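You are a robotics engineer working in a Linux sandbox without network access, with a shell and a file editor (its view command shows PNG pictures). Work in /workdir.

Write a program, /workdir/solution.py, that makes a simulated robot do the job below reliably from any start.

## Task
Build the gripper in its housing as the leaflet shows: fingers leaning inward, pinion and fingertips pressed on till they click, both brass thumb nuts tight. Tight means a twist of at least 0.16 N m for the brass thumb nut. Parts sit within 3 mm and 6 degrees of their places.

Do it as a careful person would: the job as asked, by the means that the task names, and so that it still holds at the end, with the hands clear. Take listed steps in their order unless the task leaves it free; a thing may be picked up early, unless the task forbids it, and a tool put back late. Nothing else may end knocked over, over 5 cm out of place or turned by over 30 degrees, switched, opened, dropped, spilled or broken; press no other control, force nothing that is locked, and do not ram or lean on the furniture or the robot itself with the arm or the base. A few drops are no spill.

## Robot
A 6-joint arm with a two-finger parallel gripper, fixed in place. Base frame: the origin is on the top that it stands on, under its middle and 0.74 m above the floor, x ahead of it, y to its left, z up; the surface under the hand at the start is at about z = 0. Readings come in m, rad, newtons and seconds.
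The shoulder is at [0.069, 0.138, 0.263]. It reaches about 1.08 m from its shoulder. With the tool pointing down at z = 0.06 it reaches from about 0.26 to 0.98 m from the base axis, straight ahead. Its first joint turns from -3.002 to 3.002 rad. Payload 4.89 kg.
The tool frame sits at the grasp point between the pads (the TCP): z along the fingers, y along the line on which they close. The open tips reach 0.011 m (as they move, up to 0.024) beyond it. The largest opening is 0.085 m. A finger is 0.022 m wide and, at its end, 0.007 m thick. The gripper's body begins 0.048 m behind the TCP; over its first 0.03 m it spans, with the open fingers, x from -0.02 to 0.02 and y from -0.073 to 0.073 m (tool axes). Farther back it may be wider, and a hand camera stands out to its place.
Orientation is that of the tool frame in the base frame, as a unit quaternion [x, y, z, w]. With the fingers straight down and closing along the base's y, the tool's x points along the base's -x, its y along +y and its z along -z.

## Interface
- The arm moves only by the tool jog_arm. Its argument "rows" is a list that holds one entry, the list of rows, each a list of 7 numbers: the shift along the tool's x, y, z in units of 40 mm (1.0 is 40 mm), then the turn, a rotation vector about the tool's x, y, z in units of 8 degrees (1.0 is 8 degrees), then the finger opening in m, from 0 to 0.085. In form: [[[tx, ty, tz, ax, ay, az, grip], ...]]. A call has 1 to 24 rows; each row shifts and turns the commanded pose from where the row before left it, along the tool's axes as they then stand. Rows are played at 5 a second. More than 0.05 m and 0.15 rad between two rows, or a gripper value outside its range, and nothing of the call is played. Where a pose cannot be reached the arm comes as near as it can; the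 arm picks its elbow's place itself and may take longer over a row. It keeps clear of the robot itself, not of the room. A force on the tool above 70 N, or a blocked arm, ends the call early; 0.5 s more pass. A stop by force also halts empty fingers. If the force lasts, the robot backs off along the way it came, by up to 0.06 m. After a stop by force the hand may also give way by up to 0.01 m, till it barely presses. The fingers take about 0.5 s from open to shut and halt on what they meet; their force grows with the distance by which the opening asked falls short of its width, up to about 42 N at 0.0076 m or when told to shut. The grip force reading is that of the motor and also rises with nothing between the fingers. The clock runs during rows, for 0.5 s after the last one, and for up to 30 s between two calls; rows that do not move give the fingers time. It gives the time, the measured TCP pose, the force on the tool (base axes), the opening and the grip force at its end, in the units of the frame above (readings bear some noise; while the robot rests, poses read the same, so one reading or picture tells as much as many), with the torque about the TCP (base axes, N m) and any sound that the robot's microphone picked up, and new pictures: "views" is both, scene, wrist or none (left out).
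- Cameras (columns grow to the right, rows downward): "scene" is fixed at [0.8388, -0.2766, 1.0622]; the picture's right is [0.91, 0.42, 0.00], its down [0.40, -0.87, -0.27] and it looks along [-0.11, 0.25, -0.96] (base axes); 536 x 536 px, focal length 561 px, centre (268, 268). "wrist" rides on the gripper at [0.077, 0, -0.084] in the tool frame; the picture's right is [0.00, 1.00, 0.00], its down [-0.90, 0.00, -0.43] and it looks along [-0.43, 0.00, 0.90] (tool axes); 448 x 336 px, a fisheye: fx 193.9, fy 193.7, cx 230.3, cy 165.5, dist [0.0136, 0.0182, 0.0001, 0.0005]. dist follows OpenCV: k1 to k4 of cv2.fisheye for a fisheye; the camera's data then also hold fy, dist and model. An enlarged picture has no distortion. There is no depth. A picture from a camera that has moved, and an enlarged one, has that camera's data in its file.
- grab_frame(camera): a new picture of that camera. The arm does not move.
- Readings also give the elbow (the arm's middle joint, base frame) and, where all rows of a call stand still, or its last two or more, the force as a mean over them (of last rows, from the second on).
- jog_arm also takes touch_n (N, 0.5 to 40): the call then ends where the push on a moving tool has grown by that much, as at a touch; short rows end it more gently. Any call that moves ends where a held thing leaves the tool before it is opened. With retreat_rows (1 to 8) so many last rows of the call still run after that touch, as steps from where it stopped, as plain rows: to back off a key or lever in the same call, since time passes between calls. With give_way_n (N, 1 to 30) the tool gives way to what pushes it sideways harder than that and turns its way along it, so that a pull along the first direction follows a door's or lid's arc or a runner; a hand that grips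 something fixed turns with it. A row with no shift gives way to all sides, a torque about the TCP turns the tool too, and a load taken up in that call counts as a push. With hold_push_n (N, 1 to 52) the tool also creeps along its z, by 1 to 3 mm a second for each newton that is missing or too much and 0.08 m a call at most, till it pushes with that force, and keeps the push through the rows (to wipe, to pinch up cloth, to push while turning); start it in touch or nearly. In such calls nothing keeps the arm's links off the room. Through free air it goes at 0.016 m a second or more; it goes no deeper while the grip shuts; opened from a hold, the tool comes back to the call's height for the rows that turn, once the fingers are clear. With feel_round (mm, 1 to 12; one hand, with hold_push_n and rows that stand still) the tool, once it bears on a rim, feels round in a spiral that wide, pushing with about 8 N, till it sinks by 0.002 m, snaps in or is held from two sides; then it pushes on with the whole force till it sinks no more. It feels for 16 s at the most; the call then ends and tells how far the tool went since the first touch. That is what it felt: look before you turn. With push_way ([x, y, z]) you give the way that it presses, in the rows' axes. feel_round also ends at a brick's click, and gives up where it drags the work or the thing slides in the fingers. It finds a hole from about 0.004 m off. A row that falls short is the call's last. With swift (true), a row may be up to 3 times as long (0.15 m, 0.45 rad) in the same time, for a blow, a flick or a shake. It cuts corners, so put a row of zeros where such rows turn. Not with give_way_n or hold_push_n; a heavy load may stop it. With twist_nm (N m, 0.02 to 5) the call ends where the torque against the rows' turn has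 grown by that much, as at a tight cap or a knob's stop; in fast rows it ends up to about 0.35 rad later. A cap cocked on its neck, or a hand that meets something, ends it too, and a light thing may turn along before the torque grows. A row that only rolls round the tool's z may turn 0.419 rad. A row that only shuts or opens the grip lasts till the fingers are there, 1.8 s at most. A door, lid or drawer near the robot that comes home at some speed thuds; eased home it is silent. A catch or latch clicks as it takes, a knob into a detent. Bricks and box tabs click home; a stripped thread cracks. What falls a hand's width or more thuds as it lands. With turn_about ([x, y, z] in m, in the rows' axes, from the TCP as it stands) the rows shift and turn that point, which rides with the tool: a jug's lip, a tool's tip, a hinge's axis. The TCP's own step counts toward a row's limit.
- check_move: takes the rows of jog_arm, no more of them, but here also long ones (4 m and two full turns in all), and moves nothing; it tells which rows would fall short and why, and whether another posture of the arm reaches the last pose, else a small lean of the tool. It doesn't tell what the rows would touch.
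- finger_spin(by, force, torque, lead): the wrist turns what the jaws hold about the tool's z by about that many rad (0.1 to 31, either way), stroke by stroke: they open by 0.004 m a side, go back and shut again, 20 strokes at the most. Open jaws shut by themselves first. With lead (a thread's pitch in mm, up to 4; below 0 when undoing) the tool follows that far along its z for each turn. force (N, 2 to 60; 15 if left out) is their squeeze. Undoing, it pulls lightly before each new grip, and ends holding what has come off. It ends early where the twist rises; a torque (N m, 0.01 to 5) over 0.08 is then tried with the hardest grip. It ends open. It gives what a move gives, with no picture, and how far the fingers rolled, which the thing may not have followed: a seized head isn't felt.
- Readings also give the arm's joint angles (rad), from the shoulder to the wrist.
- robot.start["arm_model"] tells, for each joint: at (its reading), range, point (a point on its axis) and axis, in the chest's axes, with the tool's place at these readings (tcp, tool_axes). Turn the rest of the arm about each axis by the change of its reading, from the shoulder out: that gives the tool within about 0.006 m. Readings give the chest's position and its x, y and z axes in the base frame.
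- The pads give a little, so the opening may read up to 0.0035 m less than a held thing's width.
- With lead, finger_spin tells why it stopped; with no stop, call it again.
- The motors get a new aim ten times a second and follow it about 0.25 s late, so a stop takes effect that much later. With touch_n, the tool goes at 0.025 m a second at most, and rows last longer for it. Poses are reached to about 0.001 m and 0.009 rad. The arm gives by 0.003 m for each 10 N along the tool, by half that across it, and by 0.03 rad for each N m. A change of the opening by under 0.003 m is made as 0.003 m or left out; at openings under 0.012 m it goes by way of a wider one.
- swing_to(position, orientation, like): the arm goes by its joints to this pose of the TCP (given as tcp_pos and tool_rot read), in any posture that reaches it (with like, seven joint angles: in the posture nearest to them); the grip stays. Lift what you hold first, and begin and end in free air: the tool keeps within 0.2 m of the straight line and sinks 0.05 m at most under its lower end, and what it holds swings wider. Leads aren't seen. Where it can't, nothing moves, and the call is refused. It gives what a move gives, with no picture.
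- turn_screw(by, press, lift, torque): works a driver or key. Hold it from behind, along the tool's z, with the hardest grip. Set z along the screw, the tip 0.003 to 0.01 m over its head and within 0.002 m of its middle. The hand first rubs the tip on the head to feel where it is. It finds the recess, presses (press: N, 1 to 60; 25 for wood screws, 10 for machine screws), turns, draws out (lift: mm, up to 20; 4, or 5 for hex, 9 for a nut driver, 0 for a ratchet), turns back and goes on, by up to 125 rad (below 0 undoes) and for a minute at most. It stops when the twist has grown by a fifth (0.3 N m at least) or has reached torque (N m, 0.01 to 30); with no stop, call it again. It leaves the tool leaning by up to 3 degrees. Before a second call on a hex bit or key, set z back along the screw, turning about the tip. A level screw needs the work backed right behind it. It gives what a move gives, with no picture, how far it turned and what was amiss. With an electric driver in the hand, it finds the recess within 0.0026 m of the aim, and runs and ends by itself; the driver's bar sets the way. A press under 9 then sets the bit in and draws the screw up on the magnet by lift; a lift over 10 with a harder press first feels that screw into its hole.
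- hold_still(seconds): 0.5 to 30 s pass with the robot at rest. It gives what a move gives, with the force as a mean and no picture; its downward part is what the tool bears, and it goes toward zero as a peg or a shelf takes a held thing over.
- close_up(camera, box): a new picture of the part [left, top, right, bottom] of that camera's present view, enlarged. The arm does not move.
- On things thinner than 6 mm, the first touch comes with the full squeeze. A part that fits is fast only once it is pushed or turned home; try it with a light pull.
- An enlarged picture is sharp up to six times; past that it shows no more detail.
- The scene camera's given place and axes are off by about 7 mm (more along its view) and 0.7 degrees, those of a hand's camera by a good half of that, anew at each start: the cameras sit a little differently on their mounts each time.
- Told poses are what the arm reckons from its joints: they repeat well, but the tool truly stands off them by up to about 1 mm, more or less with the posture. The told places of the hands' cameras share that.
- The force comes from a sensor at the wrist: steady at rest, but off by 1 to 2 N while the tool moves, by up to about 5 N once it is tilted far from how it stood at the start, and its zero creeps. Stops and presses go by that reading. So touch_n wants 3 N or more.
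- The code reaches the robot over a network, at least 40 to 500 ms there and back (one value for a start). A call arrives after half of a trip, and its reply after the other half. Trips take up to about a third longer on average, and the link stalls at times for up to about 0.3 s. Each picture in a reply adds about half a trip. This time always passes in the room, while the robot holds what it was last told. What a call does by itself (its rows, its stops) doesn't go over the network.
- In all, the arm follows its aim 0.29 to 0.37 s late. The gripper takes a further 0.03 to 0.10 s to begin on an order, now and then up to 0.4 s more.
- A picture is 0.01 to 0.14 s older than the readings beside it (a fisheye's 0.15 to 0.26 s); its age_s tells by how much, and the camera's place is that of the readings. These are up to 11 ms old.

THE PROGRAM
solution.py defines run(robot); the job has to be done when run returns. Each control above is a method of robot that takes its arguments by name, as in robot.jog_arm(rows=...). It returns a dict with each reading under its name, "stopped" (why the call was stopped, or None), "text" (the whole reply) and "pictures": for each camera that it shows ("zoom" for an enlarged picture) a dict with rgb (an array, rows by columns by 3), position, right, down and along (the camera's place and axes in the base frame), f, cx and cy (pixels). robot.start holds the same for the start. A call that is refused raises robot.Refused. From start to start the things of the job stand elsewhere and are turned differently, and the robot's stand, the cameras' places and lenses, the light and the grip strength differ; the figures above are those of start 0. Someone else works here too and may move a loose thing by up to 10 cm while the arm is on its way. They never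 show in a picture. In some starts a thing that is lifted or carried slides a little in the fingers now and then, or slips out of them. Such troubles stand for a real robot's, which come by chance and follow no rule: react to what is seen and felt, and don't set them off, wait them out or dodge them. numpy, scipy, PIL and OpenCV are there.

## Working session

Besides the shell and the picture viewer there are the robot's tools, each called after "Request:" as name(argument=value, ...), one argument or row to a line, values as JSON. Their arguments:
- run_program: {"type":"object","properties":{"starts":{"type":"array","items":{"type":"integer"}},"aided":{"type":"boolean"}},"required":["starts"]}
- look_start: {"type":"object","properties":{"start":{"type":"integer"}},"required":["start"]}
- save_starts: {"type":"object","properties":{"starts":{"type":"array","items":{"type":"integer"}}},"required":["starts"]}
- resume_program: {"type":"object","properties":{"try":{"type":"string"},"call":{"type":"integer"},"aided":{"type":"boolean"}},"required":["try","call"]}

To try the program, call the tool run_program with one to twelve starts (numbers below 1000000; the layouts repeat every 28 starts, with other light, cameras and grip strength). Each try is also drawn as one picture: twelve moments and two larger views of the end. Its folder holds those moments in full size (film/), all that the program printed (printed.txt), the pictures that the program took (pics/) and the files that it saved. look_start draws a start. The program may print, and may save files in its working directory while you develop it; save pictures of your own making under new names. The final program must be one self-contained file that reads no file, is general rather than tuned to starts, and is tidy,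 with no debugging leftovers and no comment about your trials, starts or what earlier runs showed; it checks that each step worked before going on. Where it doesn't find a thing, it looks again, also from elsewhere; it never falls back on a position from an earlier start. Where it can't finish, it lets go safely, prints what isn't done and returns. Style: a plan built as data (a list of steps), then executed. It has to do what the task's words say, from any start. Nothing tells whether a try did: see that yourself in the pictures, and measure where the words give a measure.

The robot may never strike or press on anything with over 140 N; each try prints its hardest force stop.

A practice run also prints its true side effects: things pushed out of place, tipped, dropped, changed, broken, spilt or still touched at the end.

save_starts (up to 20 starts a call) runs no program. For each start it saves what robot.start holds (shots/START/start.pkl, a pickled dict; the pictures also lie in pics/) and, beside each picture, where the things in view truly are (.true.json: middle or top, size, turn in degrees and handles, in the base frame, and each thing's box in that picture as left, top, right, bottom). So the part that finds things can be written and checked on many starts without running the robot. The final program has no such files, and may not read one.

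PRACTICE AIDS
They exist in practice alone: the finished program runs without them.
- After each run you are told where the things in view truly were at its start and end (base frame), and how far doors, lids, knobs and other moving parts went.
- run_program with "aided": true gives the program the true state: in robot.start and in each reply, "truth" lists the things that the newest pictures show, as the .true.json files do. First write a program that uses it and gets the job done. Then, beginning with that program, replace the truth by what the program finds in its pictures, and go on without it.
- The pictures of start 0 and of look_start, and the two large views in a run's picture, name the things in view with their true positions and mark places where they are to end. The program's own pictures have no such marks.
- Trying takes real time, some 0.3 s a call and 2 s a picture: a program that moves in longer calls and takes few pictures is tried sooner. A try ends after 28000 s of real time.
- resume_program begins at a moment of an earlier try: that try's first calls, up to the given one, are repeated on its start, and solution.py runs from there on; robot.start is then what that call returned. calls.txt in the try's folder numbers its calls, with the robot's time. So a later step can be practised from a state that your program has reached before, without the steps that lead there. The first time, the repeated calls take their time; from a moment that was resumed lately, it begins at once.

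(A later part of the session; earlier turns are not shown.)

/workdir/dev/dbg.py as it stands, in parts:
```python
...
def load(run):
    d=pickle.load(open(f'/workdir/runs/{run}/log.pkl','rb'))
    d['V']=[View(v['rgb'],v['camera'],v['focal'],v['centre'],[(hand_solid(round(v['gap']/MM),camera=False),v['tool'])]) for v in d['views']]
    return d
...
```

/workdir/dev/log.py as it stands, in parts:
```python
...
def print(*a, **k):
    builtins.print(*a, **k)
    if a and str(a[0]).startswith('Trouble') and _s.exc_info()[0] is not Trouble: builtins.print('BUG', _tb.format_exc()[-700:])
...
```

Request:
run_program(
  starts=[162,164,165,166,167,168,169,170,171,172,173,174],
)

```text
start 162: the program ran to its end; ended at 1367 s after 477 calls; force stops 0; side effects: none; picture: runs/074_start162/film.png
truly, at the start (base frame, m): servo middle [0.229, -0.595, 0.022], turned 66.0 degrees; toothed rack middle [0.506, -0.872, 0.016], turned 9.0 degrees; gripper finger middle [0.479, -0.736, 0.032], turned -131.0 degrees; toothed rack middle [0.456, -0.654, 0.016], turned 157.0 degrees; gripper finger middle [0.41, -0.582, 0.032], turned 51.0 degrees; cover plate middle [0.631, -0.642, 0.009], turned -96.0 degrees; pinion middle [0.306, -0.427, 0.005], turned 175.0 degrees; fingertip middle [0.565, -0.467, 0.008], turned -141.0 degrees; fingertip middle [0.331, -0.607, 0.008], turned -69.0 degrees; brass thumb nut middle [0.533, -0.751, 0.007], turned -43.0 degrees; brass thumb nut middle [0.755, -0.734, 0.007], turned -147.0 degrees
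truly, at the end (base frame, m): servo middle [0.53, -0.559, 0.054], turned -45.0 degrees; toothed rack middle [0.544, -0.559, 0.086], turned 135.0 degrees; gripper finger middle [0.489, -0.517, 0.11], turned -45.0 degrees; toothed rack middle [0.502, -0.545, 0.086], turned -46.0 degrees; gripper finger middle [0.557, -0.588, 0.11], turned 135.0 degrees; cover plate middle [0.524, -0.552, 0.089], turned -45.0 degrees; fingertip middle [0.553, -0.583, 0.146], turned -45.0 degrees; fingertip middle [0.493, -0.521, 0.146], turned 135.0 degrees; brass thumb nut middle [0.556, -0.519, 0.091], turned -67.0 degrees; brass thumb nut middle [0.491, -0.584, 0.091], turned -157.0 degrees; leaflet middle [0.707, -0.389, 0.133], turned -46.0 degrees; roller middle [0.714, -0.87, 0.008], turned -45.0 degrees; roller middle [0.762, -0.854, 0.008], turned -45.0 degrees; roller middle [0.746, -0.902, 0.008], turned -45.0 degrees
   SLID [ 0.87 -0.05  0.66 -0.    0.   -0.01] q 0.72 gap 40.0 pic 29
   SLID [-0.57  0.14 -0.76 -0.   -0.   -0.11] q 0.86 gap 11.8 pic 71
   SLID [-0.55  0.07 -0.63 -0.   -0.    0.  ] q 0.81 gap 11.8 pic 77
Trouble: the arm stopped on its way: stopped in row 5: the held thing left the tool; the commanded pose is now the measured one.
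 done 11

start 164: the program ran to its end; ended at 1354 s after 505 calls; force stops 0; side effects: none; picture: runs/074_start164/film.png
truly, at the start (base frame, m): servo middle [0.8, -0.027, 0.022], turned -19.0 degrees; toothed rack middle [0.725, -0.11, 0.016], turned 2.0 degrees; gripper finger middle [0.586, -0.096, 0.032], turned -44.0 degrees; toothed rack middle [0.939, -0.007, 0.016], turned 151.0 degrees; gripper finger middle [0.836, 0.167, 0.032], turned 84.0 degrees; cover plate middle [0.954, 0.115, 0.009], turned -145.0 degrees; pinion middle [0.621, 0.153, 0.005], turned -27.0 degrees; fingertip middle [0.837, 0.032, 0.008], turned 43.0 degrees; fingertip middle [0.635, -0.003, 0.008], turned -142.0 degrees; brass thumb nut middle [1.045, -0.098, 0.007], turned -50.0 degrees; brass thumb nut middle [0.8, -0.161, 0.007], turned 50.0 degrees
truly, at the end (base frame, m): servo middle [0.77, 0.08, 0.054], turned 0.0 degrees; toothed rack middle [0.78, 0.09, 0.086], turned 180.0 degrees; gripper finger middle [0.81, 0.079, 0.11], turned 180.0 degrees; toothed rack middle [0.741, 0.069, 0.086], turned 0.0 degrees; gripper finger middle [0.711, 0.079, 0.11], turned 0.0 degrees; cover plate middle [0.76, 0.08, 0.089], turned 180.0 degrees; fingertip middle [0.804, 0.079, 0.146], turned 180.0 degrees; fingertip middle [0.717, 0.079, 0.146], turned -180.0 degrees; brass thumb nut middle [0.76, 0.034, 0.091], turned -74.0 degrees; brass thumb nut middle [0.76, 0.126, 0.091], turned 41.0 degrees; leaflet middle [0.783, 0.353, 0.133], turned 1.0 degrees; roller middle [1.12, -0.01, 0.008], turned 0.0 degrees; roller middle [1.143, 0.035, 0.008], turned 0.0 degrees
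   SLID [ 0.44  0.13  1.12 -0.    4.02 -0.07] q 0.84 gap 12.1 pic 60
Trouble: the arm stopped on its way: stopped in row 6: the held thing left the tool; the commanded pose is now the measured one.
   SLID [-0.68  0.01 -0.46  0.    0.   -0.01] q 0.89 gap 18.7 pic 146
   SLID [-3.2  -0.03  5.84  0.    3.1  -0.03] q 0.93 gap 18.4 pic 173
   SLID [-0.73 -0.15 -0.56  0.   -0.   -0.1 ] q 0.73 gap 22.3 pic 192
 done 11

start 165: the program ran to its end; ended at 1662 s after 516 calls; force stops 0; side effects: none; picture: runs/074_start165/film.png
truly, at the start (base frame, m): servo middle [0.541, -0.549, 0.022], turned 114.0 degrees; toothed rack middle [0.477, -0.488, 0.016], turned 171.0 degrees; gripper finger middle [0.512, -0.318, 0.032], turned -154.0 degrees; toothed rack middle [0.609, -0.639, 0.016], turned 169.0 degrees; gripper finger middle [0.349, -0.351, 0.032], turned 72.0 degrees; cover plate middle [0.915, -0.548, 0.009], turned -81.0 degrees; pinion middle [0.587, -0.29, 0.005], turned -51.0 degrees; fingertip middle [0.722, -0.35, 0.008], turned 55.0 degrees; fingertip middle [0.571, -0.203, 0.008], turned -47.0 degrees; brass thumb nut middle [0.8, -0.608, 0.007], turned 42.0 degrees; brass thumb nut middle [0.68, -0.678, 0.007], turned -176.0 degrees; leaflet middle [0.736, -0.163, 0.133], turned -50.0 degrees
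truly, at the end (base frame, m): servo middle [0.601, -0.418, 0.054], turned -45.0 degrees; toothed rack middle [0.615, -0.417, 0.086], turned 135.0 degrees; gripper finger middle [0.628, -0.445, 0.11], turned 135.0 degrees; toothed rack middle [0.573, -0.405, 0.086], turned -45.0 degrees; gripper finger middle [0.56, -0.377, 0.11], turned -45.0 degrees; cover plate middle [0.594, -0.411, 0.089], turned -45.0 degrees; fingertip middle [0.564, -0.381, 0.146], turned 135.0 degrees; fingertip middle [0.624, -0.441, 0.146], turned 135.0 degrees; brass thumb nut middle [0.561, -0.443, 0.091], turned 30.0 degrees; brass thumb nut middle [0.626, -0.378, 0.091], turned 164.0 degrees; leaflet middle [0.736, -0.163, 0.133], turned -50.0 degrees; roller middle [0.785, -0.728, 0.008], turned -45.0 degrees; roller middle [0.833, -0.713, 0.008], turned -45.0 degrees; roller middle [0.817, -0.76, 0.008], turned -45.0 degrees
Trouble: the arm stopped on its way: stopped in row 5: the held thing left the tool; the commanded pose is now the measured one.
 done 11
BUG NoneType: None

start 166: the program ran to its end; ended at 1246 s after 439 calls; force stops 0; side effects: none; picture: runs/074_start166/film.png
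truly, at the start (base frame, m): servo middle [0.147, 0.639, 0.022], turned -52.0 degrees; toothed rack middle [0.378, 0.399, 0.016], turned -122.0 degrees; gripper finger middle [0.108, 0.845, 0.032], turned 48.0 degrees; toothed rack middle [0.127, 0.5, 0.016], turned 165.0 degrees; gripper finger middle [0.315, 0.747, 0.032], turned -52.0 degrees; cover plate middle [0.305, 0.524, 0.009], turned -2.0 degrees; pinion middle [0.094, 0.903, 0.005], turned 26.0 degrees; fingertip middle [0.246, 0.803, 0.008], turned 5.0 degrees; fingertip middle [0.07, 0.648, 0.008], turned -113.0 degrees; brass thumb nut middle [0.12, 0.57, 0.007], turned -84.0 degrees; brass thumb nut middle [0.214, 0.427, 0.007], turned -176.0 degrees; leaflet middle [0.486, 0.691, 0.133], turned -97.0 degrees; roller middle [0.185, 0.307, 0.008], turned -90.0 degrees; roller middle [0.14, 0.33, 0.008], turned -90.0 degrees; lobed disc middle [0.28, 0.25, 0.01], turned -78.0 degrees; roller middle [0.14, 0.285, 0.008], turned -90.0 degrees
truly, at the end (base frame, m): toothed rack middle [0.24, 0.672, 0.086], turned 90.0 degrees; gripper finger middle [0.23, 0.74, 0.11], turned -90.0 degrees; toothed rack middle [0.219, 0.71, 0.086], turned -90.0 degrees; gripper finger middle [0.23, 0.642, 0.11], turned 90.0 degrees; cover plate middle [0.23, 0.69, 0.089], turned 90.0 degrees; fingertip middle [0.23, 0.648, 0.146], turned -90.0 degrees; fingertip middle [0.23, 0.734, 0.146], turned -90.0 degrees; brass thumb nut middle [0.184, 0.69, 0.091], turned -106.0 degrees; brass thumb nut middle [0.276, 0.69, 0.091], turned -179.0 degrees; leaflet middle [0.486, 0.691, 0.133], turned -97.0 degrees
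   SLID [ 2.09  0.2  -0.02 -0.    0.7   0.08] q 0.73 gap 40.0 pic 28
   SLID [-2.84  0.1   4.13  0.   -0.18  0.02] q 0.96 gap 22.0 pic 174
 done 11

start 167: the program ran to its end; ended at 1481 s after 569 calls; force stops 0; side effects: none; picture: runs/074_start167/film.png
truly, at the start (base frame, m): servo middle [0.881, 0.011, 0.022], turned -25.0 degrees; toothed rack middle [0.989, 0.054, 0.016], turned -40.0 degrees; gripper finger middle [0.604, -0.056, 0.032], turned 113.0 degrees; toothed rack middle [0.914, 0.319, 0.016], turned -18.0 degrees; gripper finger middle [0.62, 0.1, 0.032], turned 22.0 degrees; cover plate middle [1.072, 0.225, 0.009], turned 72.0 degrees; pinion middle [0.674, 0.166, 0.005], turned 38.0 degrees; fingertip middle [0.833, 0.144, 0.008], turned 65.0 degrees; fingertip middle [0.778, 0.372, 0.008], turned 110.0 degrees; brass thumb nut middle [0.767, 0.097, 0.007], turned -127.0 degrees; brass thumb nut middle [0.821, 0.014, 0.007], turned -30.0 degrees
truly, at the end (base frame, m): servo middle [0.82, 0.23, 0.054], turned 0.0 degrees; toothed rack middle [0.831, 0.24, 0.086], turned -179.0 degrees; gripper finger middle [0.761, 0.23, 0.11], turned 0.0 degrees; toothed rack middle [0.791, 0.219, 0.086], turned 0.0 degrees; gripper finger middle [0.861, 0.23, 0.11], turned -179.0 degrees; cover plate middle [0.81, 0.229, 0.089], turned 0.0 degrees; fingertip middle [0.767, 0.23, 0.146], turned -180.0 degrees; fingertip middle [0.855, 0.23, 0.146], turned 180.0 degrees; brass thumb nut middle [0.81, 0.276, 0.091], turned -111.0 degrees; brass thumb nut middle [0.81, 0.184, 0.091], turned -53.0 degrees; leaflet middle [0.76, 0.514, 0.133], turned 0.0 degrees
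Trouble: the arm stopped on its way: stopped in row 8: the held thing left the tool; the commanded pose is now the measured one.
Trouble: the cover plate did not come up.
Trouble: the arm stopped on its way: stopped in row 5: the held thing left the tool; the commanded pose is now the measured one.
Trouble: the arm stopped on its way: stopped in row 15: the held thing left the tool; the commanded pose is now the measured one.
 done 11
BUG NoneType: None

start 168: the program ran to its end; ended at 2821 s after 862 calls; force stops 0; side effects: none; picture: runs/074_start168/film.png
truly, at the start (base frame, m): servo middle [0.835, 0.108, 0.022], turned -110.0 degrees; toothed rack middle [0.985, -0.258, 0.016], turned 47.0 degrees; gripper finger middle [0.546, -0.072, 0.032], turned 69.0 degrees; toothed rack middle [0.895, -0.07, 0.016], turned -162.0 degrees; gripper finger middle [0.476, -0.251, 0.032], turned -125.0 degrees; cover plate middle [1.051, -0.001, 0.009], turned -42.0 degrees; pinion middle [0.79, -0.133, 0.005], turned -107.0 degrees; fingertip middle [0.582, 0.061, 0.008], turned 58.0 degrees; fingertip middle [0.859, 0.034, 0.008], turned 134.0 degrees; brass thumb nut middle [0.913, -0.172, 0.007], turned 144.0 degrees; brass thumb nut middle [1.061, -0.103, 0.007], turned 143.0 degrees
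truly, at the end (base frame, m): servo middle [0.77, -0.02, 0.054], turned 0.0 degrees; toothed rack middle [0.779, -0.01, 0.086], turned -180.0 degrees; gripper finger middle [0.809, -0.02, 0.11], turned -180.0 degrees; toothed rack middle [0.739, -0.031, 0.086], turned 0.0 degrees; gripper finger middle [0.709, -0.021, 0.11], turned 0.0 degrees; cover plate middle [0.76, -0.02, 0.089], turned 0.0 degrees; fingertip middle [0.715, -0.021, 0.146], turned -180.0 degrees; fingertip middle [0.802, -0.02, 0.146], turned 180.0 degrees; brass thumb nut middle [0.76, -0.066, 0.091], turned 119.0 degrees; brass thumb nut middle [0.76, 0.026, 0.091], turned 180.0 degrees; leaflet middle [0.757, 0.256, 0.133], turned -1.0 degrees; roller middle [1.12, -0.11, 0.008], turned 0.0 degrees; roller middle [1.143, -0.065, 0.008], turned 0.0 degrees
   SLID [-0.85  0.1  -0.59  0.    0.01 -0.01] q 0.75 gap 40.0 pic 28
   SLID [-1.38  0.03  0.64 -0.   -5.05  0.01] q 0.92 gap 12.0 pic 55
Trouble: the fingers did not close on the cover plate as they should.
Trouble: the cover plate does not come to lie handy.
Trouble: the cover plate does not come to lie handy.
   SLID [-0.73 -0.1  -0.46  0.    0.   -0.07] q 0.61 gap 29.5 pic 219
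Trouble: the arm stopped on its way: stopped in row 5: the held thing left the tool; the commanded pose is now the measured one.
   SLID [-1.98  0.02  1.21  0.   -0.15 -0.01] q 0.94 gap 18.4 pic 321
 done 11

start 169: the program ran to its end; ended at 1715 s after 571 calls; force stops 0; side effects: none; picture: runs/074_start169/film.png
truly, at the start (base frame, m): servo middle [0.371, -0.384, 0.022], turned 50.0 degrees; toothed rack middle [0.672, -0.476, 0.016], turned 135.0 degrees; gripper finger middle [0.532, -0.058, 0.032], turned -44.0 degrees; toothed rack middle [0.573, -0.469, 0.016], turned 142.0 degrees; gripper finger middle [0.321, -0.352, 0.032], turned 171.0 degrees; cover plate middle [0.845, -0.411, 0.009], turned 163.0 degrees; pinion middle [0.648, -0.236, 0.005], turned -75.0 degrees; fingertip middle [0.512, -0.27, 0.008], turned 43.0 degrees; fingertip middle [0.758, -0.267, 0.008], turned 86.0 degrees; brass thumb nut middle [0.599, -0.56, 0.007], turned -76.0 degrees; brass thumb nut middle [0.927, -0.467, 0.007], turned -101.0 degrees
truly, at the end (base frame, m): servo middle [0.672, -0.346, 0.054], turned -44.0 degrees; toothed rack middle [0.686, -0.345, 0.086], turned 135.0 degrees; gripper finger middle [0.699, -0.373, 0.11], turned 135.0 degrees; toothed rack middle [0.644, -0.333, 0.086], turned -45.0 degrees; gripper finger middle [0.63, -0.305, 0.11], turned -45.0 degrees; cover plate middle [0.665, -0.339, 0.089], turned 135.0 degrees; fingertip middle [0.634, -0.309, 0.146], turned 135.0 degrees; fingertip middle [0.695, -0.369, 0.146], turned 135.0 degrees; brass thumb nut middle [0.697, -0.307, 0.091], turned -88.0 degrees; brass thumb nut middle [0.632, -0.372, 0.091], turned -141.0 degrees; leaflet middle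 [0.913, -0.202, 0.133], turned -50.0 degrees; roller middle [0.856, -0.658, 0.008], turned -45.0 degrees; roller middle [0.904, -0.642, 0.008], turned -45.0 degrees; roller middle [0.887, -0.689, 0.008], turned -45.0 degrees
Trouble: the arm stopped on its way: stopped in row 6: the held thing left the tool; the commanded pose is now the measured one.
   SLID [ 0.08  0.03 -5.04 -0.    0.61  0.03] q 0.82 gap 39.2 pic 47
Trouble: the arm stopped on its way: stopped in row 4: the held thing left the tool; the commanded pose is now the measured one.
Trouble: the arm stopped on its way: stopped in row 15: the held thing left the tool; the commanded pose is now the measured one.
Trouble: the fingers did not close on the finger as they should.
Trouble: the fingers did not close on the finger as they should.
   SLID [-1.33  0.02 -0.22 -0.    0.42  0.01] q 0.97 gap 18.4 pic 212
 done 11
BUG NoneType: None

start 170: the program ran to its end; ended at 1380 s after 502 calls; force stops 0; side effects: none; picture: runs/074_start170/film.png
truly, at the start (base frame, m): servo middle [0.683, 0.438, 0.022], turned -96.0 degrees; toothed rack middle [0.501, 0.066, 0.016], turned -49.0 degrees; gripper finger middle [0.904, 0.399, 0.032], turned -81.0 degrees; toothed rack middle [0.57, 0.447, 0.016], turned 38.0 degrees; gripper finger middle [0.536, 0.538, 0.032], turned -123.0 degrees; cover plate middle [0.565, 0.203, 0.009], turned 94.0 degrees; pinion middle [0.857, 0.457, 0.005], turned 0.0 degrees; fingertip middle [0.652, 0.481, 0.008], turned 90.0 degrees; fingertip middle [0.722, 0.395, 0.008], turned 51.0 degrees; brass thumb nut middle [0.475, 0.162, 0.007], turned -147.0 degrees; brass thumb nut middle [0.441, 0.189, 0.007], turned -135.0 degrees; leaflet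 middle [0.819, 0.102, 0.133], turned -133.0 degrees; roller middle [0.348, 0.086, 0.008], turned -135.0 degrees; lobed disc middle [0.375, -0.021, 0.01], turned -123.0 degrees
truly, at the end (base frame, m): servo middle [0.643, 0.318, 0.054], turned -135.0 degrees; toothed rack middle [0.658, 0.346, 0.086], turned -135.0 degrees; gripper finger middle [0.615, 0.289, 0.11], turned 45.0 degrees; toothed rack middle [0.644, 0.303, 0.086], turned 45.0 degrees; gripper finger middle [0.686, 0.36, 0.11], turned -135.0 degrees; cover plate middle [0.651, 0.325, 0.089], turned 45.0 degrees; fingertip middle [0.62, 0.294, 0.146], turned -135.0 degrees; fingertip middle [0.682, 0.355, 0.146], turned 45.0 degrees; brass thumb nut middle [0.618, 0.358, 0.091], turned -143.0 degrees; brass thumb nut middle [0.683, 0.293, 0.091], turned -144.0 degrees; leaflet middle [0.819, 0.102, 0.133], turned -133.0 degrees
Trouble: the servo did not come up.
   SLID [-0.04 -0.01 -3.1   0.   -0.22 -0.  ] q 0.84 gap 39.2 pic 65
Trouble: the arm stopped on its way: stopped in row 24: the held thing left the tool; the commanded pose is now the measured one.
   SLID [-1.14  0.04  6.5  -0.    5.88  0.01] q 0.94 gap 15.6 pic 180
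 done 11
BUG NoneType: None

start 171: the program ran to its end; ended at 1296 s after 491 calls; force stops 0; side effects: none; picture: runs/074_start171/film.png
truly, at the start (base frame, m): servo middle [0.7, -0.213, 0.022], turned 127.0 degrees; toothed rack middle [1.053, -0.121, 0.016], turned -105.0 degrees; gripper finger middle [0.576, -0.251, 0.032], turned -24.0 degrees; toothed rack middle [0.987, -0.385, 0.016], turned -86.0 degrees; gripper finger middle [0.912, -0.191, 0.032], turned -175.0 degrees; cover plate middle [0.919, -0.062, 0.009], turned 100.0 degrees; pinion middle [0.633, -0.187, 0.005], turned 168.0 degrees; fingertip middle [0.611, -0.06, 0.008], turned 32.0 degrees; fingertip middle [0.764, -0.247, 0.008], turned 5.0 degrees; brass thumb nut middle [0.866, -0.353, 0.007], turned -5.0 degrees; brass thumb nut middle [0.835, 0.023, 0.007], turned -39.0 degrees; leaflet middle [0.728, 0.168, 0.133], turned 1.0 degrees
truly, at the end (base frame, m): servo middle [0.77, -0.12, 0.054], turned -1.0 degrees; toothed rack middle [0.781, -0.109, 0.086], turned -180.0 degrees; gripper finger middle [0.71, -0.12, 0.11], turned 0.0 degrees; toothed rack middle [0.74, -0.13, 0.086], turned 0.0 degrees; gripper finger middle [0.811, -0.12, 0.11], turned -180.0 degrees; cover plate middle [0.76, -0.12, 0.089], turned 180.0 degrees; fingertip middle [0.805, -0.12, 0.146], turned -180.0 degrees; fingertip middle [0.716, -0.12, 0.146], turned 180.0 degrees; brass thumb nut middle [0.76, -0.166, 0.091], turned -26.0 degrees; brass thumb nut middle [0.76, -0.074, 0.091], turned -89.0 degrees; leaflet middle [0.728, 0.168, 0.133], turned 1.0 degrees; roller middle [1.12, -0.21, 0.008], turned 0.0 degrees; roller middle [1.143, -0.165, 0.008],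 turned 0.0 degrees; roller middle [1.165, -0.21, 0.008], turned 0.0 degrees
Trouble: the pinion is not where it was.
 done 11
BUG NoneType: None

start 172: the program ran to its end; ended at 1327 s after 487 calls; force stops 0; side effects: none; picture: runs/074_start172/film.png
truly, at the start (base frame, m): servo middle [0.427, -0.251, 0.022], turned -180.0 degrees; toothed rack middle [0.747, -0.596, 0.016], turned -81.0 degrees; gripper finger middle [0.549, -0.492, 0.032], turned -16.0 degrees; toothed rack middle [0.599, -0.583, 0.016], turned -174.0 degrees; gripper finger middle [0.612, -0.286, 0.032], turned 108.0 degrees; cover plate middle [0.772, -0.455, 0.009], turned -37.0 degrees; pinion middle [0.419, -0.399, 0.005], turned 1.0 degrees; fingertip middle [0.754, -0.329, 0.008], turned 144.0 degrees; fingertip middle [0.645, -0.235, 0.008], turned -43.0 degrees; brass thumb nut middle [0.533, -0.427, 0.007], turned -80.0 degrees; brass thumb nut middle [0.726, -0.701, 0.007], turned -108.0 degrees
truly, at the end (base frame, m): servo middle [0.672, -0.417, 0.054], turned -45.0 degrees; toothed rack middle [0.645, -0.404, 0.086], turned -45.0 degrees; toothed rack middle [0.687, -0.417, 0.086], turned 135.0 degrees; gripper finger middle [0.701, -0.445, 0.11], turned 135.0 degrees; cover plate middle [0.664, -0.41, 0.089], turned -45.0 degrees; fingertip middle [0.696, -0.441, 0.146], turned 135.0 degrees; fingertip middle [0.635, -0.38, 0.146], turned 135.0 degrees; brass thumb nut middle [0.632, -0.443, 0.091], turned -140.0 degrees; brass thumb nut middle [0.697, -0.378, 0.091], turned -115.0 degrees; leaflet middle [0.893, -0.266, 0.133], turned -43.0 degrees; roller middle [0.856, -0.728, 0.008], turned -45.0 degrees; roller middle [0.904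, -0.713, 0.008], turned -45.0 degrees; roller middle [0.887, -0.76, 0.008], turned -45.0 degrees; roller middle [0.936, -0.745, 0.008], turned -45.0 degrees
   SLID [-0.78  0.03 -3.09  0.    0.23 -0.05] q 0.85 gap 39.2 pic 41
   SLID [-0.69 -0.13 -0.78  0.   -0.   -0.13] q 0.86 gap 12.0 pic 70
Trouble: the thumb nut is not where it was.
   SLID [-1.81 -0.05  9.15  0.    0.2   0.02] q 0.95 gap 22.4 pic 193
   SLID [-1.94 -0.    1.71  0.    1.94 -0.02] q 0.97 gap 18.4 pic 203
 done 11

start 173: the program ran to its end; ended at 1522 s after 532 calls; force stops 0; side effects: none; picture: runs/074_start173/film.png
truly, at the start (base frame, m): servo middle [0.726, 0.007, 0.022], turned -98.0 degrees; toothed rack middle [0.736, -0.107, 0.016], turned 168.0 degrees; gripper finger middle [0.466, 0.166, 0.032], turned -18.0 degrees; toothed rack middle [0.938, -0.009, 0.016], turned -161.0 degrees; gripper finger middle [0.563, -0.118, 0.032], turned 144.0 degrees; cover plate middle [0.857, 0.121, 0.009], turned -144.0 degrees; pinion middle [0.536, 0.135, 0.005], turned -50.0 degrees; fingertip middle [0.666, 0.035, 0.008], turned -74.0 degrees; fingertip middle [0.609, 0.156, 0.008], turned -54.0 degrees; brass thumb nut middle [1.04, 0.077, 0.007], turned -98.0 degrees; brass thumb nut middle [1.083, 0.158, 0.007], turned 104.0 degrees
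truly, at the end (base frame, m): servo middle [0.72, 0.13, 0.054], turned 0.0 degrees; toothed rack middle [0.691, 0.119, 0.086], turned 0.0 degrees; gripper finger middle [0.661, 0.13, 0.11], turned 0.0 degrees; toothed rack middle [0.73, 0.14, 0.086], turned -179.0 degrees; gripper finger middle [0.76, 0.13, 0.11], turned -179.0 degrees; cover plate middle [0.711, 0.13, 0.089], turned 0.0 degrees; fingertip middle [0.667, 0.13, 0.146], turned 0.0 degrees; fingertip middle [0.754, 0.13, 0.146], turned 180.0 degrees; brass thumb nut middle [0.71, 0.084, 0.091], turned -139.0 degrees; brass thumb nut middle [0.71, 0.176, 0.091], turned 87.0 degrees; leaflet middle [0.793, 0.356, 0.133], turned -16.0 degrees; roller middle [1.07, 0.04, 0.008], turned 0.0 degrees; roller middle [1.093, 0.085, 0.008], turned 0.0 degrees; roller middle [1.115, 0.04, 0.008], turned 0.0 degrees
   SLID [-0.5   0.04  4.64 -0.    0.24  0.01] q 0.78 gap 40.0 pic 37
Trouble: the pinion is not where it was.
   SLID [ 0.74  0.15  0.5   0.   -0.01 -0.13] q 0.82 gap 39.2 pic 51
Trouble: the cover plate did not come up.
   SLID [ 0.83  0.08  0.58 -0.   -0.    0.  ] q 0.71 gap 20.8 pic 114
   SLID [ 0.67  0.09  0.45 -0.    0.   -0.  ] q 0.73 gap 20.8 pic 127
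Trouble: the arm stopped on its way: stopped in row 5: the held thing left the tool; the commanded pose is now the measured one.
   SLID [ -3.35   0.04   0.8    0.   -10.8    0.01] q 0.82 gap 15.7 pic 176
Trouble: the arm stopped on its way: stopped in row 24: the held thing left the tool; the commanded pose is now the measured one.
 done 11

start 174: the program ran to its end; ended at 1498 s after 532 calls; force stops 0; side effects: none; picture: runs/074_start174/film.png
truly, at the start (base frame, m): servo middle [0.092, -0.712, 0.022], turned 158.0 degrees; toothed rack middle [0.152, -0.843, 0.016], turned 160.0 degrees; gripper finger middle [0.307, -0.553, 0.032], turned -179.0 degrees; toothed rack middle [0.287, -0.872, 0.016], turned -30.0 degrees; gripper finger middle [0.146, -0.776, 0.032], turned 76.0 degrees; cover plate middle [0.082, -0.598, 0.009], turned -29.0 degrees; pinion middle [0.328, -0.422, 0.005], turned -13.0 degrees; fingertip middle [0.296, -0.49, 0.008], turned 91.0 degrees; fingertip middle [0.194, -0.597, 0.008], turned -16.0 degrees; brass thumb nut middle [0.171, -0.97, 0.007], turned 34.0 degrees; brass thumb nut middle [0.35, -0.803, 0.007], turned -123.0 degrees
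truly, at the end (base frame, m): servo middle [0.23, -0.72, 0.054], turned -91.0 degrees; toothed rack middle [0.241, -0.73, 0.086], turned 91.0 degrees; gripper finger middle [0.23, -0.66, 0.11], turned -90.0 degrees; toothed rack middle [0.22, -0.69, 0.086], turned -90.0 degrees; gripper finger middle [0.23, -0.76, 0.11], turned 90.0 degrees; cover plate middle [0.23, -0.71, 0.089], turned -90.0 degrees; fingertip middle [0.23, -0.666, 0.146], turned -90.0 degrees; fingertip middle [0.23, -0.754, 0.146], turned 90.0 degrees; brass thumb nut middle [0.276, -0.71, 0.091], turned 6.0 degrees; brass thumb nut middle [0.184, -0.71, 0.091], turned -152.0 degrees; leaflet middle [0.496, -0.778, 0.133], turned -94.0 degrees; roller middle [0.14, -1.07, 0.008], turned -90.0 degrees
   SLID [ 0.32 -0.01  0.57  0.   -2.05  0.02] q 0.72 gap 40.1 pic 28
Trouble: the arm stopped on its way: stopped in row 3: the held thing left the tool; the commanded pose is now the measured one.
   SLID [-1.04 -0.06 -0.42  0.    0.13 -0.06] q 0.90 gap 18.5 pic 201
Trouble: the arm stopped on its way: stopped in row 5: the held thing left the tool; the commanded pose is now the measured one.
 done 11
```

```bash
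cd /workdir; grep -n -i "leant\|blocked\|fell short" runs/074_*/full.txt | head; awk '/== cover plate/{f=1} /== first thumb/{f=0} f' runs/074_start168/full.txt | cut -c1-200 | head -70; grep -h -o '"name": "leaflet".\{0,200\}' shots/5/pics/*.true.json shots/901/pics/*.true.json| head -2; python - <<'EOF'
import json,glob
for n in (5,901,929,957):
    for f in glob.glob(f'/workdir/shots/{n}/pics/*.true.json'):
        print(n,[(x['centre'],x['yaw']) for x in json.load(open(f))['things'] if x['name']=='leaflet'])
EOF
```

```text
== cover plate call 198 t 420.2 cpu 129
   inspect cover plate q 0.76 -> 0.70 [1050.   -1.    8.] up 1.00 pic 87
Trouble: the fingers did not close on the cover plate as they should.
   inspect cover plate q 0.03 -> None pic 90
   inspect cover plate q 0.72 -> 0.68 [1112.   37.    8.] up 1.00 pic 92
   DRAGGED cover plate to [1062.   37.    8.] tilt 35 call 219
   inspect cover plate q 0.08 -> None pic 94
   study cover plate [1062.   38.    8.] -> None pic 97 cpu 209
   inspect cover plate q 0.73 -> 0.70 [1112.   37.    8.] up 1.00 pic 99
   #234 jog_arm {'touch_n': 3} | stopped in row 9: the force on the tool changed by as much as was asked | {} z 40.8 F [-1.3, 0.3, 0.3] gap 0.0
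   DRAGGED cover plate to [1062.   37.    8.] tilt 35 call 236
   inspect cover plate q 0.09 -> None pic 101
   study cover plate [1061.   36.    8.] -> None pic 104 cpu 266
   inspect cover plate q 0.73 -> 0.70 [1112.   37.    8.] up 1.00 pic 106
   #251 jog_arm {'touch_n': 3} | stopped in row 8: the force on the tool changed by as much as was asked | {} z 40.9 F [-1.1, 0.4, 1.3] gap 0.0
   DRAGGED cover plate to [1062.   37.    8.] tilt 35 call 253
   inspect cover plate q 0.10 -> None pic 108
   study cover plate [1062.   37.    8.] -> None pic 111 cpu 327
   inspect cover plate q 0.73 -> 0.71 [1113.   37.    8.] up 1.00 pic 113
   #268 jog_arm {'touch_n': 3} | stopped in row 8: the force on the tool changed by as much as was asked | {} z 41.0 F [-0.9, 0.4, 0.9] gap 0.0
   DRAGGED cover plate to [1062.   37.    8.] tilt 35 call 270
   inspect cover plate q 0.10 -> None pic 115
   study cover plate [1061.   37.    8.] -> None pic 118 cpu 386
   inspect cover plate q 0.73 -> 0.69 [1113.   37.    8.] up 1.00 pic 120
   DRAGGED cover plate to [1062.   37.    8.] tilt 35 call 287
   inspect cover plate q 0.10 -> None pic 122
   study cover plate [1062.   37.    8.] -> None pic 125 cpu 442
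   inspect cover plate q 0.73 -> 0.70 [1113.   37.    8.] up 1.00 pic 127
   #302 jog_arm {'touch_n': 3} | stopped in row 8: the force on the tool changed by as much as was asked | {} z 40.7 F [-1.4, 1.1, 0.5] gap 0.0
   DRAGGED cover plate to [1062.   37.    8.] tilt 35 call 304
   inspect cover plate q 0.11 -> None pic 129
   study cover plate [1061.   36.    8.] -> None pic 132 cpu 477
   inspect cover plate q 0.73 -> 0.70 [1113.   37.    8.] up 1.00 pic 134
   DRAGGED cover plate to [1062.   36.    8.] tilt 35 call 321
   inspect cover plate q 0.09 -> None pic 136
   study cover plate [1062.   37.    8.] -> None pic 139 cpu 503
   inspect cover plate q 0.73 -> 0.70 [1114.   37.    8.] up 1.00 pic 141
Trouble: the cover plate does not come to lie handy.
   inspect cover plate q 0.73 -> 0.70 [1114.   37.    8.] up 1.00 pic 143
   #342 jog_arm {'touch_n': 3} | stopped in row 8: the force on the tool changed by as much as was asked | {} z 40.9 F [-1.7, 1.1, 0.2] gap 0.0
   DRAGGED cover plate to [1064.   37.    8.] tilt 35 call 344
   inspect cover plate q 0.02 -> None pic 145
   study cover plate [1065.   36.    8.] -> None pic 148 cpu 532
   inspect cover plate q 0.73 -> 0.71 [1114.   37.    8.] up 1.00 pic 150
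   #359 jog_arm {'touch_n': 3} | stopped in row 9: the force on the tool changed by as much as was asked | {} z 40.8 F [-1.6, 1.5, 0.5] gap 0.0
   DRAGGED cover plate to [1064.   37.    8.] tilt 35 call 361
   inspect cover plate q 0.06 -> None pic 152
   study cover plate [1063.   40.    8.] -> None pic 155 cpu 555
   inspect cover plate q 0.73 -> 0.70 [1114.   37.    8.] up 1.00 pic 157
   #376 jog_arm {'touch_n': 3} | stopped in row 9: the force on the tool changed by as much as was asked | {} z 40.9 F [-1.8, 1.5, 1.2] gap 0.0
   DRAGGED cover plate to [1064.   36.    8.] tilt 35 call 378
   inspect cover plate q 0.01 -> None pic 159
   study cover plate [1066.   37.    8.] -> None pic 162 cpu 581
   inspect cover plate q 0.73 -> 0.71 [1115.   37.    8.] up 1.00 pic 164
   #393 jog_arm {'touch_n': 3} | stopped in row 8: the force on the tool changed by as much as was asked | {} z 41.1 F [-1.6, 1.8, 0.3] gap 0.0
   DRAGGED cover plate to [1064.   36.    8.] tilt 35 call 395
   inspect cover plate q 0.02 -> None pic 166
   study cover plate [1065.   35.    8.] -> None pic 169 cpu 607
   inspect cover plate q 0.73 -> 0.70 [1115.   37.    8.] up 1.00 pic 171
   #410 jog_arm {'touch_n': 3} | stopped in row 8: the force on the tool changed by as much as was asked | {} z 40.3 F [-1.1, 1.2, 0.6] gap 0.0
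   DRAGGED cover plate to [1065.   37.    8.] tilt 35 call 412
   inspect cover plate q 0.03 -> None pic 173
   study cover plate [1064.   38.    8.] -> None pic 176 cpu 635
   inspect cover plate q 0.73 -> 0.70 [1115.   37.    8.] up 1.00 pic 178
   OFF None 3.1 mm 0.4 deg 8 0 {'touch_n': 3} at [1.09 0.04 0.04] call 427
   DRAGGED cover plate to [1066.   38.    8.] tilt 35 call 429
   inspect cover plate q 0.01 -> None pic 180
   study cover plate [1067.   36.    8.] -> None pic 183 cpu 664
   inspect cover plate q 0.73 -> 0.71 [1116.   37.    8.] up 1.00 pic 185
   #444 jog_arm {'touch_n': 3} | stopped in row 9: the force on the tool changed by as much as was asked | {} z 40.7 F [-1.2, 0.7, 0.4] gap 0.0
5 []
5 []
901 []
901 []
929 []
929 []
957 []
957 []
```

```bash
cd /workdir; grep -n "def drag" -A75 src/80_work.py
```

```text
77:    def drag(self, thing):
78-        """Draw a part into the open, with the shut fingers pressed lightly on top of it."""
79-        bench, arm = self.bench, self.arm
80-        touch, shift = way_to_drag(thing, bench.room(but=thing))
81-        arm.opening, over = 0, raised(touch, SKIM)
82-        with bench.attempting(touch):
83-            bench.travel(raised(shift @ touch, HOVER))
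84-            if not arm.move(shift @ over, over, rest=2, touch_n=8):
85-                arm.move(raised(touch, -3 * MM), step=MM, touch_n=3)
86-                pressed = raised(arm.tool, -1.5 * MM)
87-                arm.move(pressed, pressed, shift @ pressed, step=3 * MM, touch_n=15)
88-                thing.pose = frame((arm.tool - pressed)[:3, 3] * (1, 1, 0)) @ thing.pose
89-            if arm.move(raised(arm.tool, SKIM), shift @ over, raised(shift @ touch, HOVER), touch_n=12):
90-                raise Trouble(f"the hand met something as it left the {thing.kind.name}")
91-
92-    def take(self, thing, grip, top_view):
93-        bench, arm, kind = self.bench, self.arm, thing.kind
94-        arm.opening, self.grip = grip.wide, grip
95-        bench.travel(raised(grip.tool_for(thing.pose), HOVER))
96-        view = arm.wrist_view(thing.middle, kind.shape.radius + 0.012).among(bench.bodies(but=thing))
97-        poses = [fit_pose(kind.shape, views, thing.pose, ABOUT_TO_TAKE, reach * MM)
98-                 for views, reach in (([top_view, view], 1.5), ([view], 1.5), ([view], 3))]
99-        pose = max(poses, key=lambda pose: support(view, kind.shape, pose) + 0.15 * (pose is poses[0]))
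100-        if support(view, kind.shape, pose) < 0.35:
101-            raise Trouble(f"the {kind.name} is not where it was")
102-        if arm.move(grip.tool_for(pose), rest=1, touch_n=8):
103-            raise Trouble(f"the hand met something on its way to the {kind.name}")
104-        arm.set_fingers(max(0, grip.width - SQUEEZE))
105-        if not -2 * MM < arm.gap - grip.width < 1.5 * MM:
106-            raise Trouble(f"the fingers did not close on the {kind.name} as they should")
107-        bench.loose.remove(thing)
108-        bench.barred.clear()
109-        hold = grip.hold.copy()
110-        hold[[0, 2], 3] = (inv(arm.tool) @ pose)[[0, 2], 3]
111-        bench.held = Thing(kind, hold)
112-        if arm.move(*bench.room().way_up(arm.tool, arm.gap, bench.held), rest=1):
113-            raise Trouble(f"the {kind.name} did not come up")
114-        self.see_held()
115-
116-    def see_held(self):
117-        """Learn from a picture how the part lies in the fingers, also if it has slid."""
118-        arm, held, shape = self.arm, self.bench.held, self.bench.held.kind.shape
119-        if not self.is_holding():
120-            raise Trouble(f"the {held.kind.name} has left the fingers")
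121-        view = arm.wrist_view(self.carried.middle, shape.radius + 0.01).among(self.bench.fixed_bodies())
122-        pose = pose_in_hand(view, shape, self.carried.pose, arm.tool)
123-        held.pose, held.support = inv(arm.tool) @ pose, support(view, shape, pose)
124-
125-    def let_go(self, opening):
126-        """Open the fingers; gives the part as it was left."""
127-        thing = self.carried
128-        self.arm.set_fingers(opening)
129-        self.bench.held = None
130-        return thing
131-
132-    def set_down(self, way):
133-        """Set the held part on the table; gives it as a loose part."""
134-        bench, arm, kind = self.bench, self.arm, self.bench.held.kind
135-        pose, thing, wide = way.pose, way.outcome(kind), hand_solid(round(self.grip.wide / MM))
136-        bench.travel(self.tool_for(raised(pose, CRUISE)))
137-        bench.notice(arm.wrist_view(thing.middle, 0.08).among([self.carried.body]), LIKELY)
138-        bench.travel(self.tool_for(raised(pose, 0.025)))
139-        self.see_held()
140-        room, tool = bench.room(), self.present_grip.tool_for(pose)
141-        if (min(room.gap_to(*thing.body), room.gap_to(wide, tool)) < 0
142-                or room.clearance(tool, self.grip.wide, strained=True) < -4 * MM):
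143-            raise Trouble(f"there is no room at the spot for the {kind.name}")
144-        arm.move(self.tool_for(raised(pose, 8 * MM)), touch_n=5)
145-        arm.move(self.tool_for(raised(pose, -4 * MM)), step=2 * MM, touch_n=3)
146-        if min(room.height_of(*self.carried.body), room.height_of(wide, arm.tool)) > 4 * MM + kind.shape.radius / 5:
147-            raise Trouble(f"something is in the way of the {kind.name}")
148-        self.let_go(self.grip.wide)
149-        bench.loose.append(thing)
150-        arm.rise(HOVER)
151-        return thing
152-
```

```bash
cd /workdir; cat build.sh; cat resume.py; wc -l src/*; cat dev/ed.py
```

```text
#!/bin/bash
cd /workdir; cat src/[0-9]*.py > dev/sol.py
if [ -n "$1" ]; then cat dev/sol.py "$@" > solution.py; else cp dev/sol.py solution.py; fi
import sys,pickle,base64
d=pickle.load(open(f'/workdir/runs/{sys.argv[1]}/log.pkl','rb')); c=d['check'][sys.argv[2]]
open('/workdir/dev/blob.py','w').write('BLOB = %r\n'%base64.b64encode(c).decode()+('SLIPPED = %s\n'%sys.argv[3] if len(sys.argv)>3 else ''))
print('resume',sys.argv[1],'call',pickle.loads(c)['n'])
    91 src/00_head.py
   222 src/10_shapes.py
   117 src/20_kinds.py
   448 src/30_vision.py
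   113 src/40_body.py
   106 src/50_arm.py
   141 src/60_room.py
   268 src/65_grips.py
   276 src/70_bench.py
    32 src/75_plan.py
   478 src/80_work.py
    30 src/90_run.py
  2322 total
def sub(f,a,b,n=1):
    f='/workdir/src/'+[x for x in __import__('os').listdir('/workdir/src') if x.startswith(str(f).zfill(2))][0]
    s=open(f).read(); assert s.count(a)>=1,(f,a); assert n==0 or s.count(a)==1,('many',f,a); open(f,'w').write(s.replace(a,b))
def between(f,a,b,new):
    f='/workdir/src/'+[x for x in __import__('os').listdir('/workdir/src') if x.startswith(str(f).zfill(2))][0]
    s=open(f).read(); i=s.index(a); j=s.index(b,i+1) if b else len(s); open(f,'w').write(s[:i]+new+s[j:])
```

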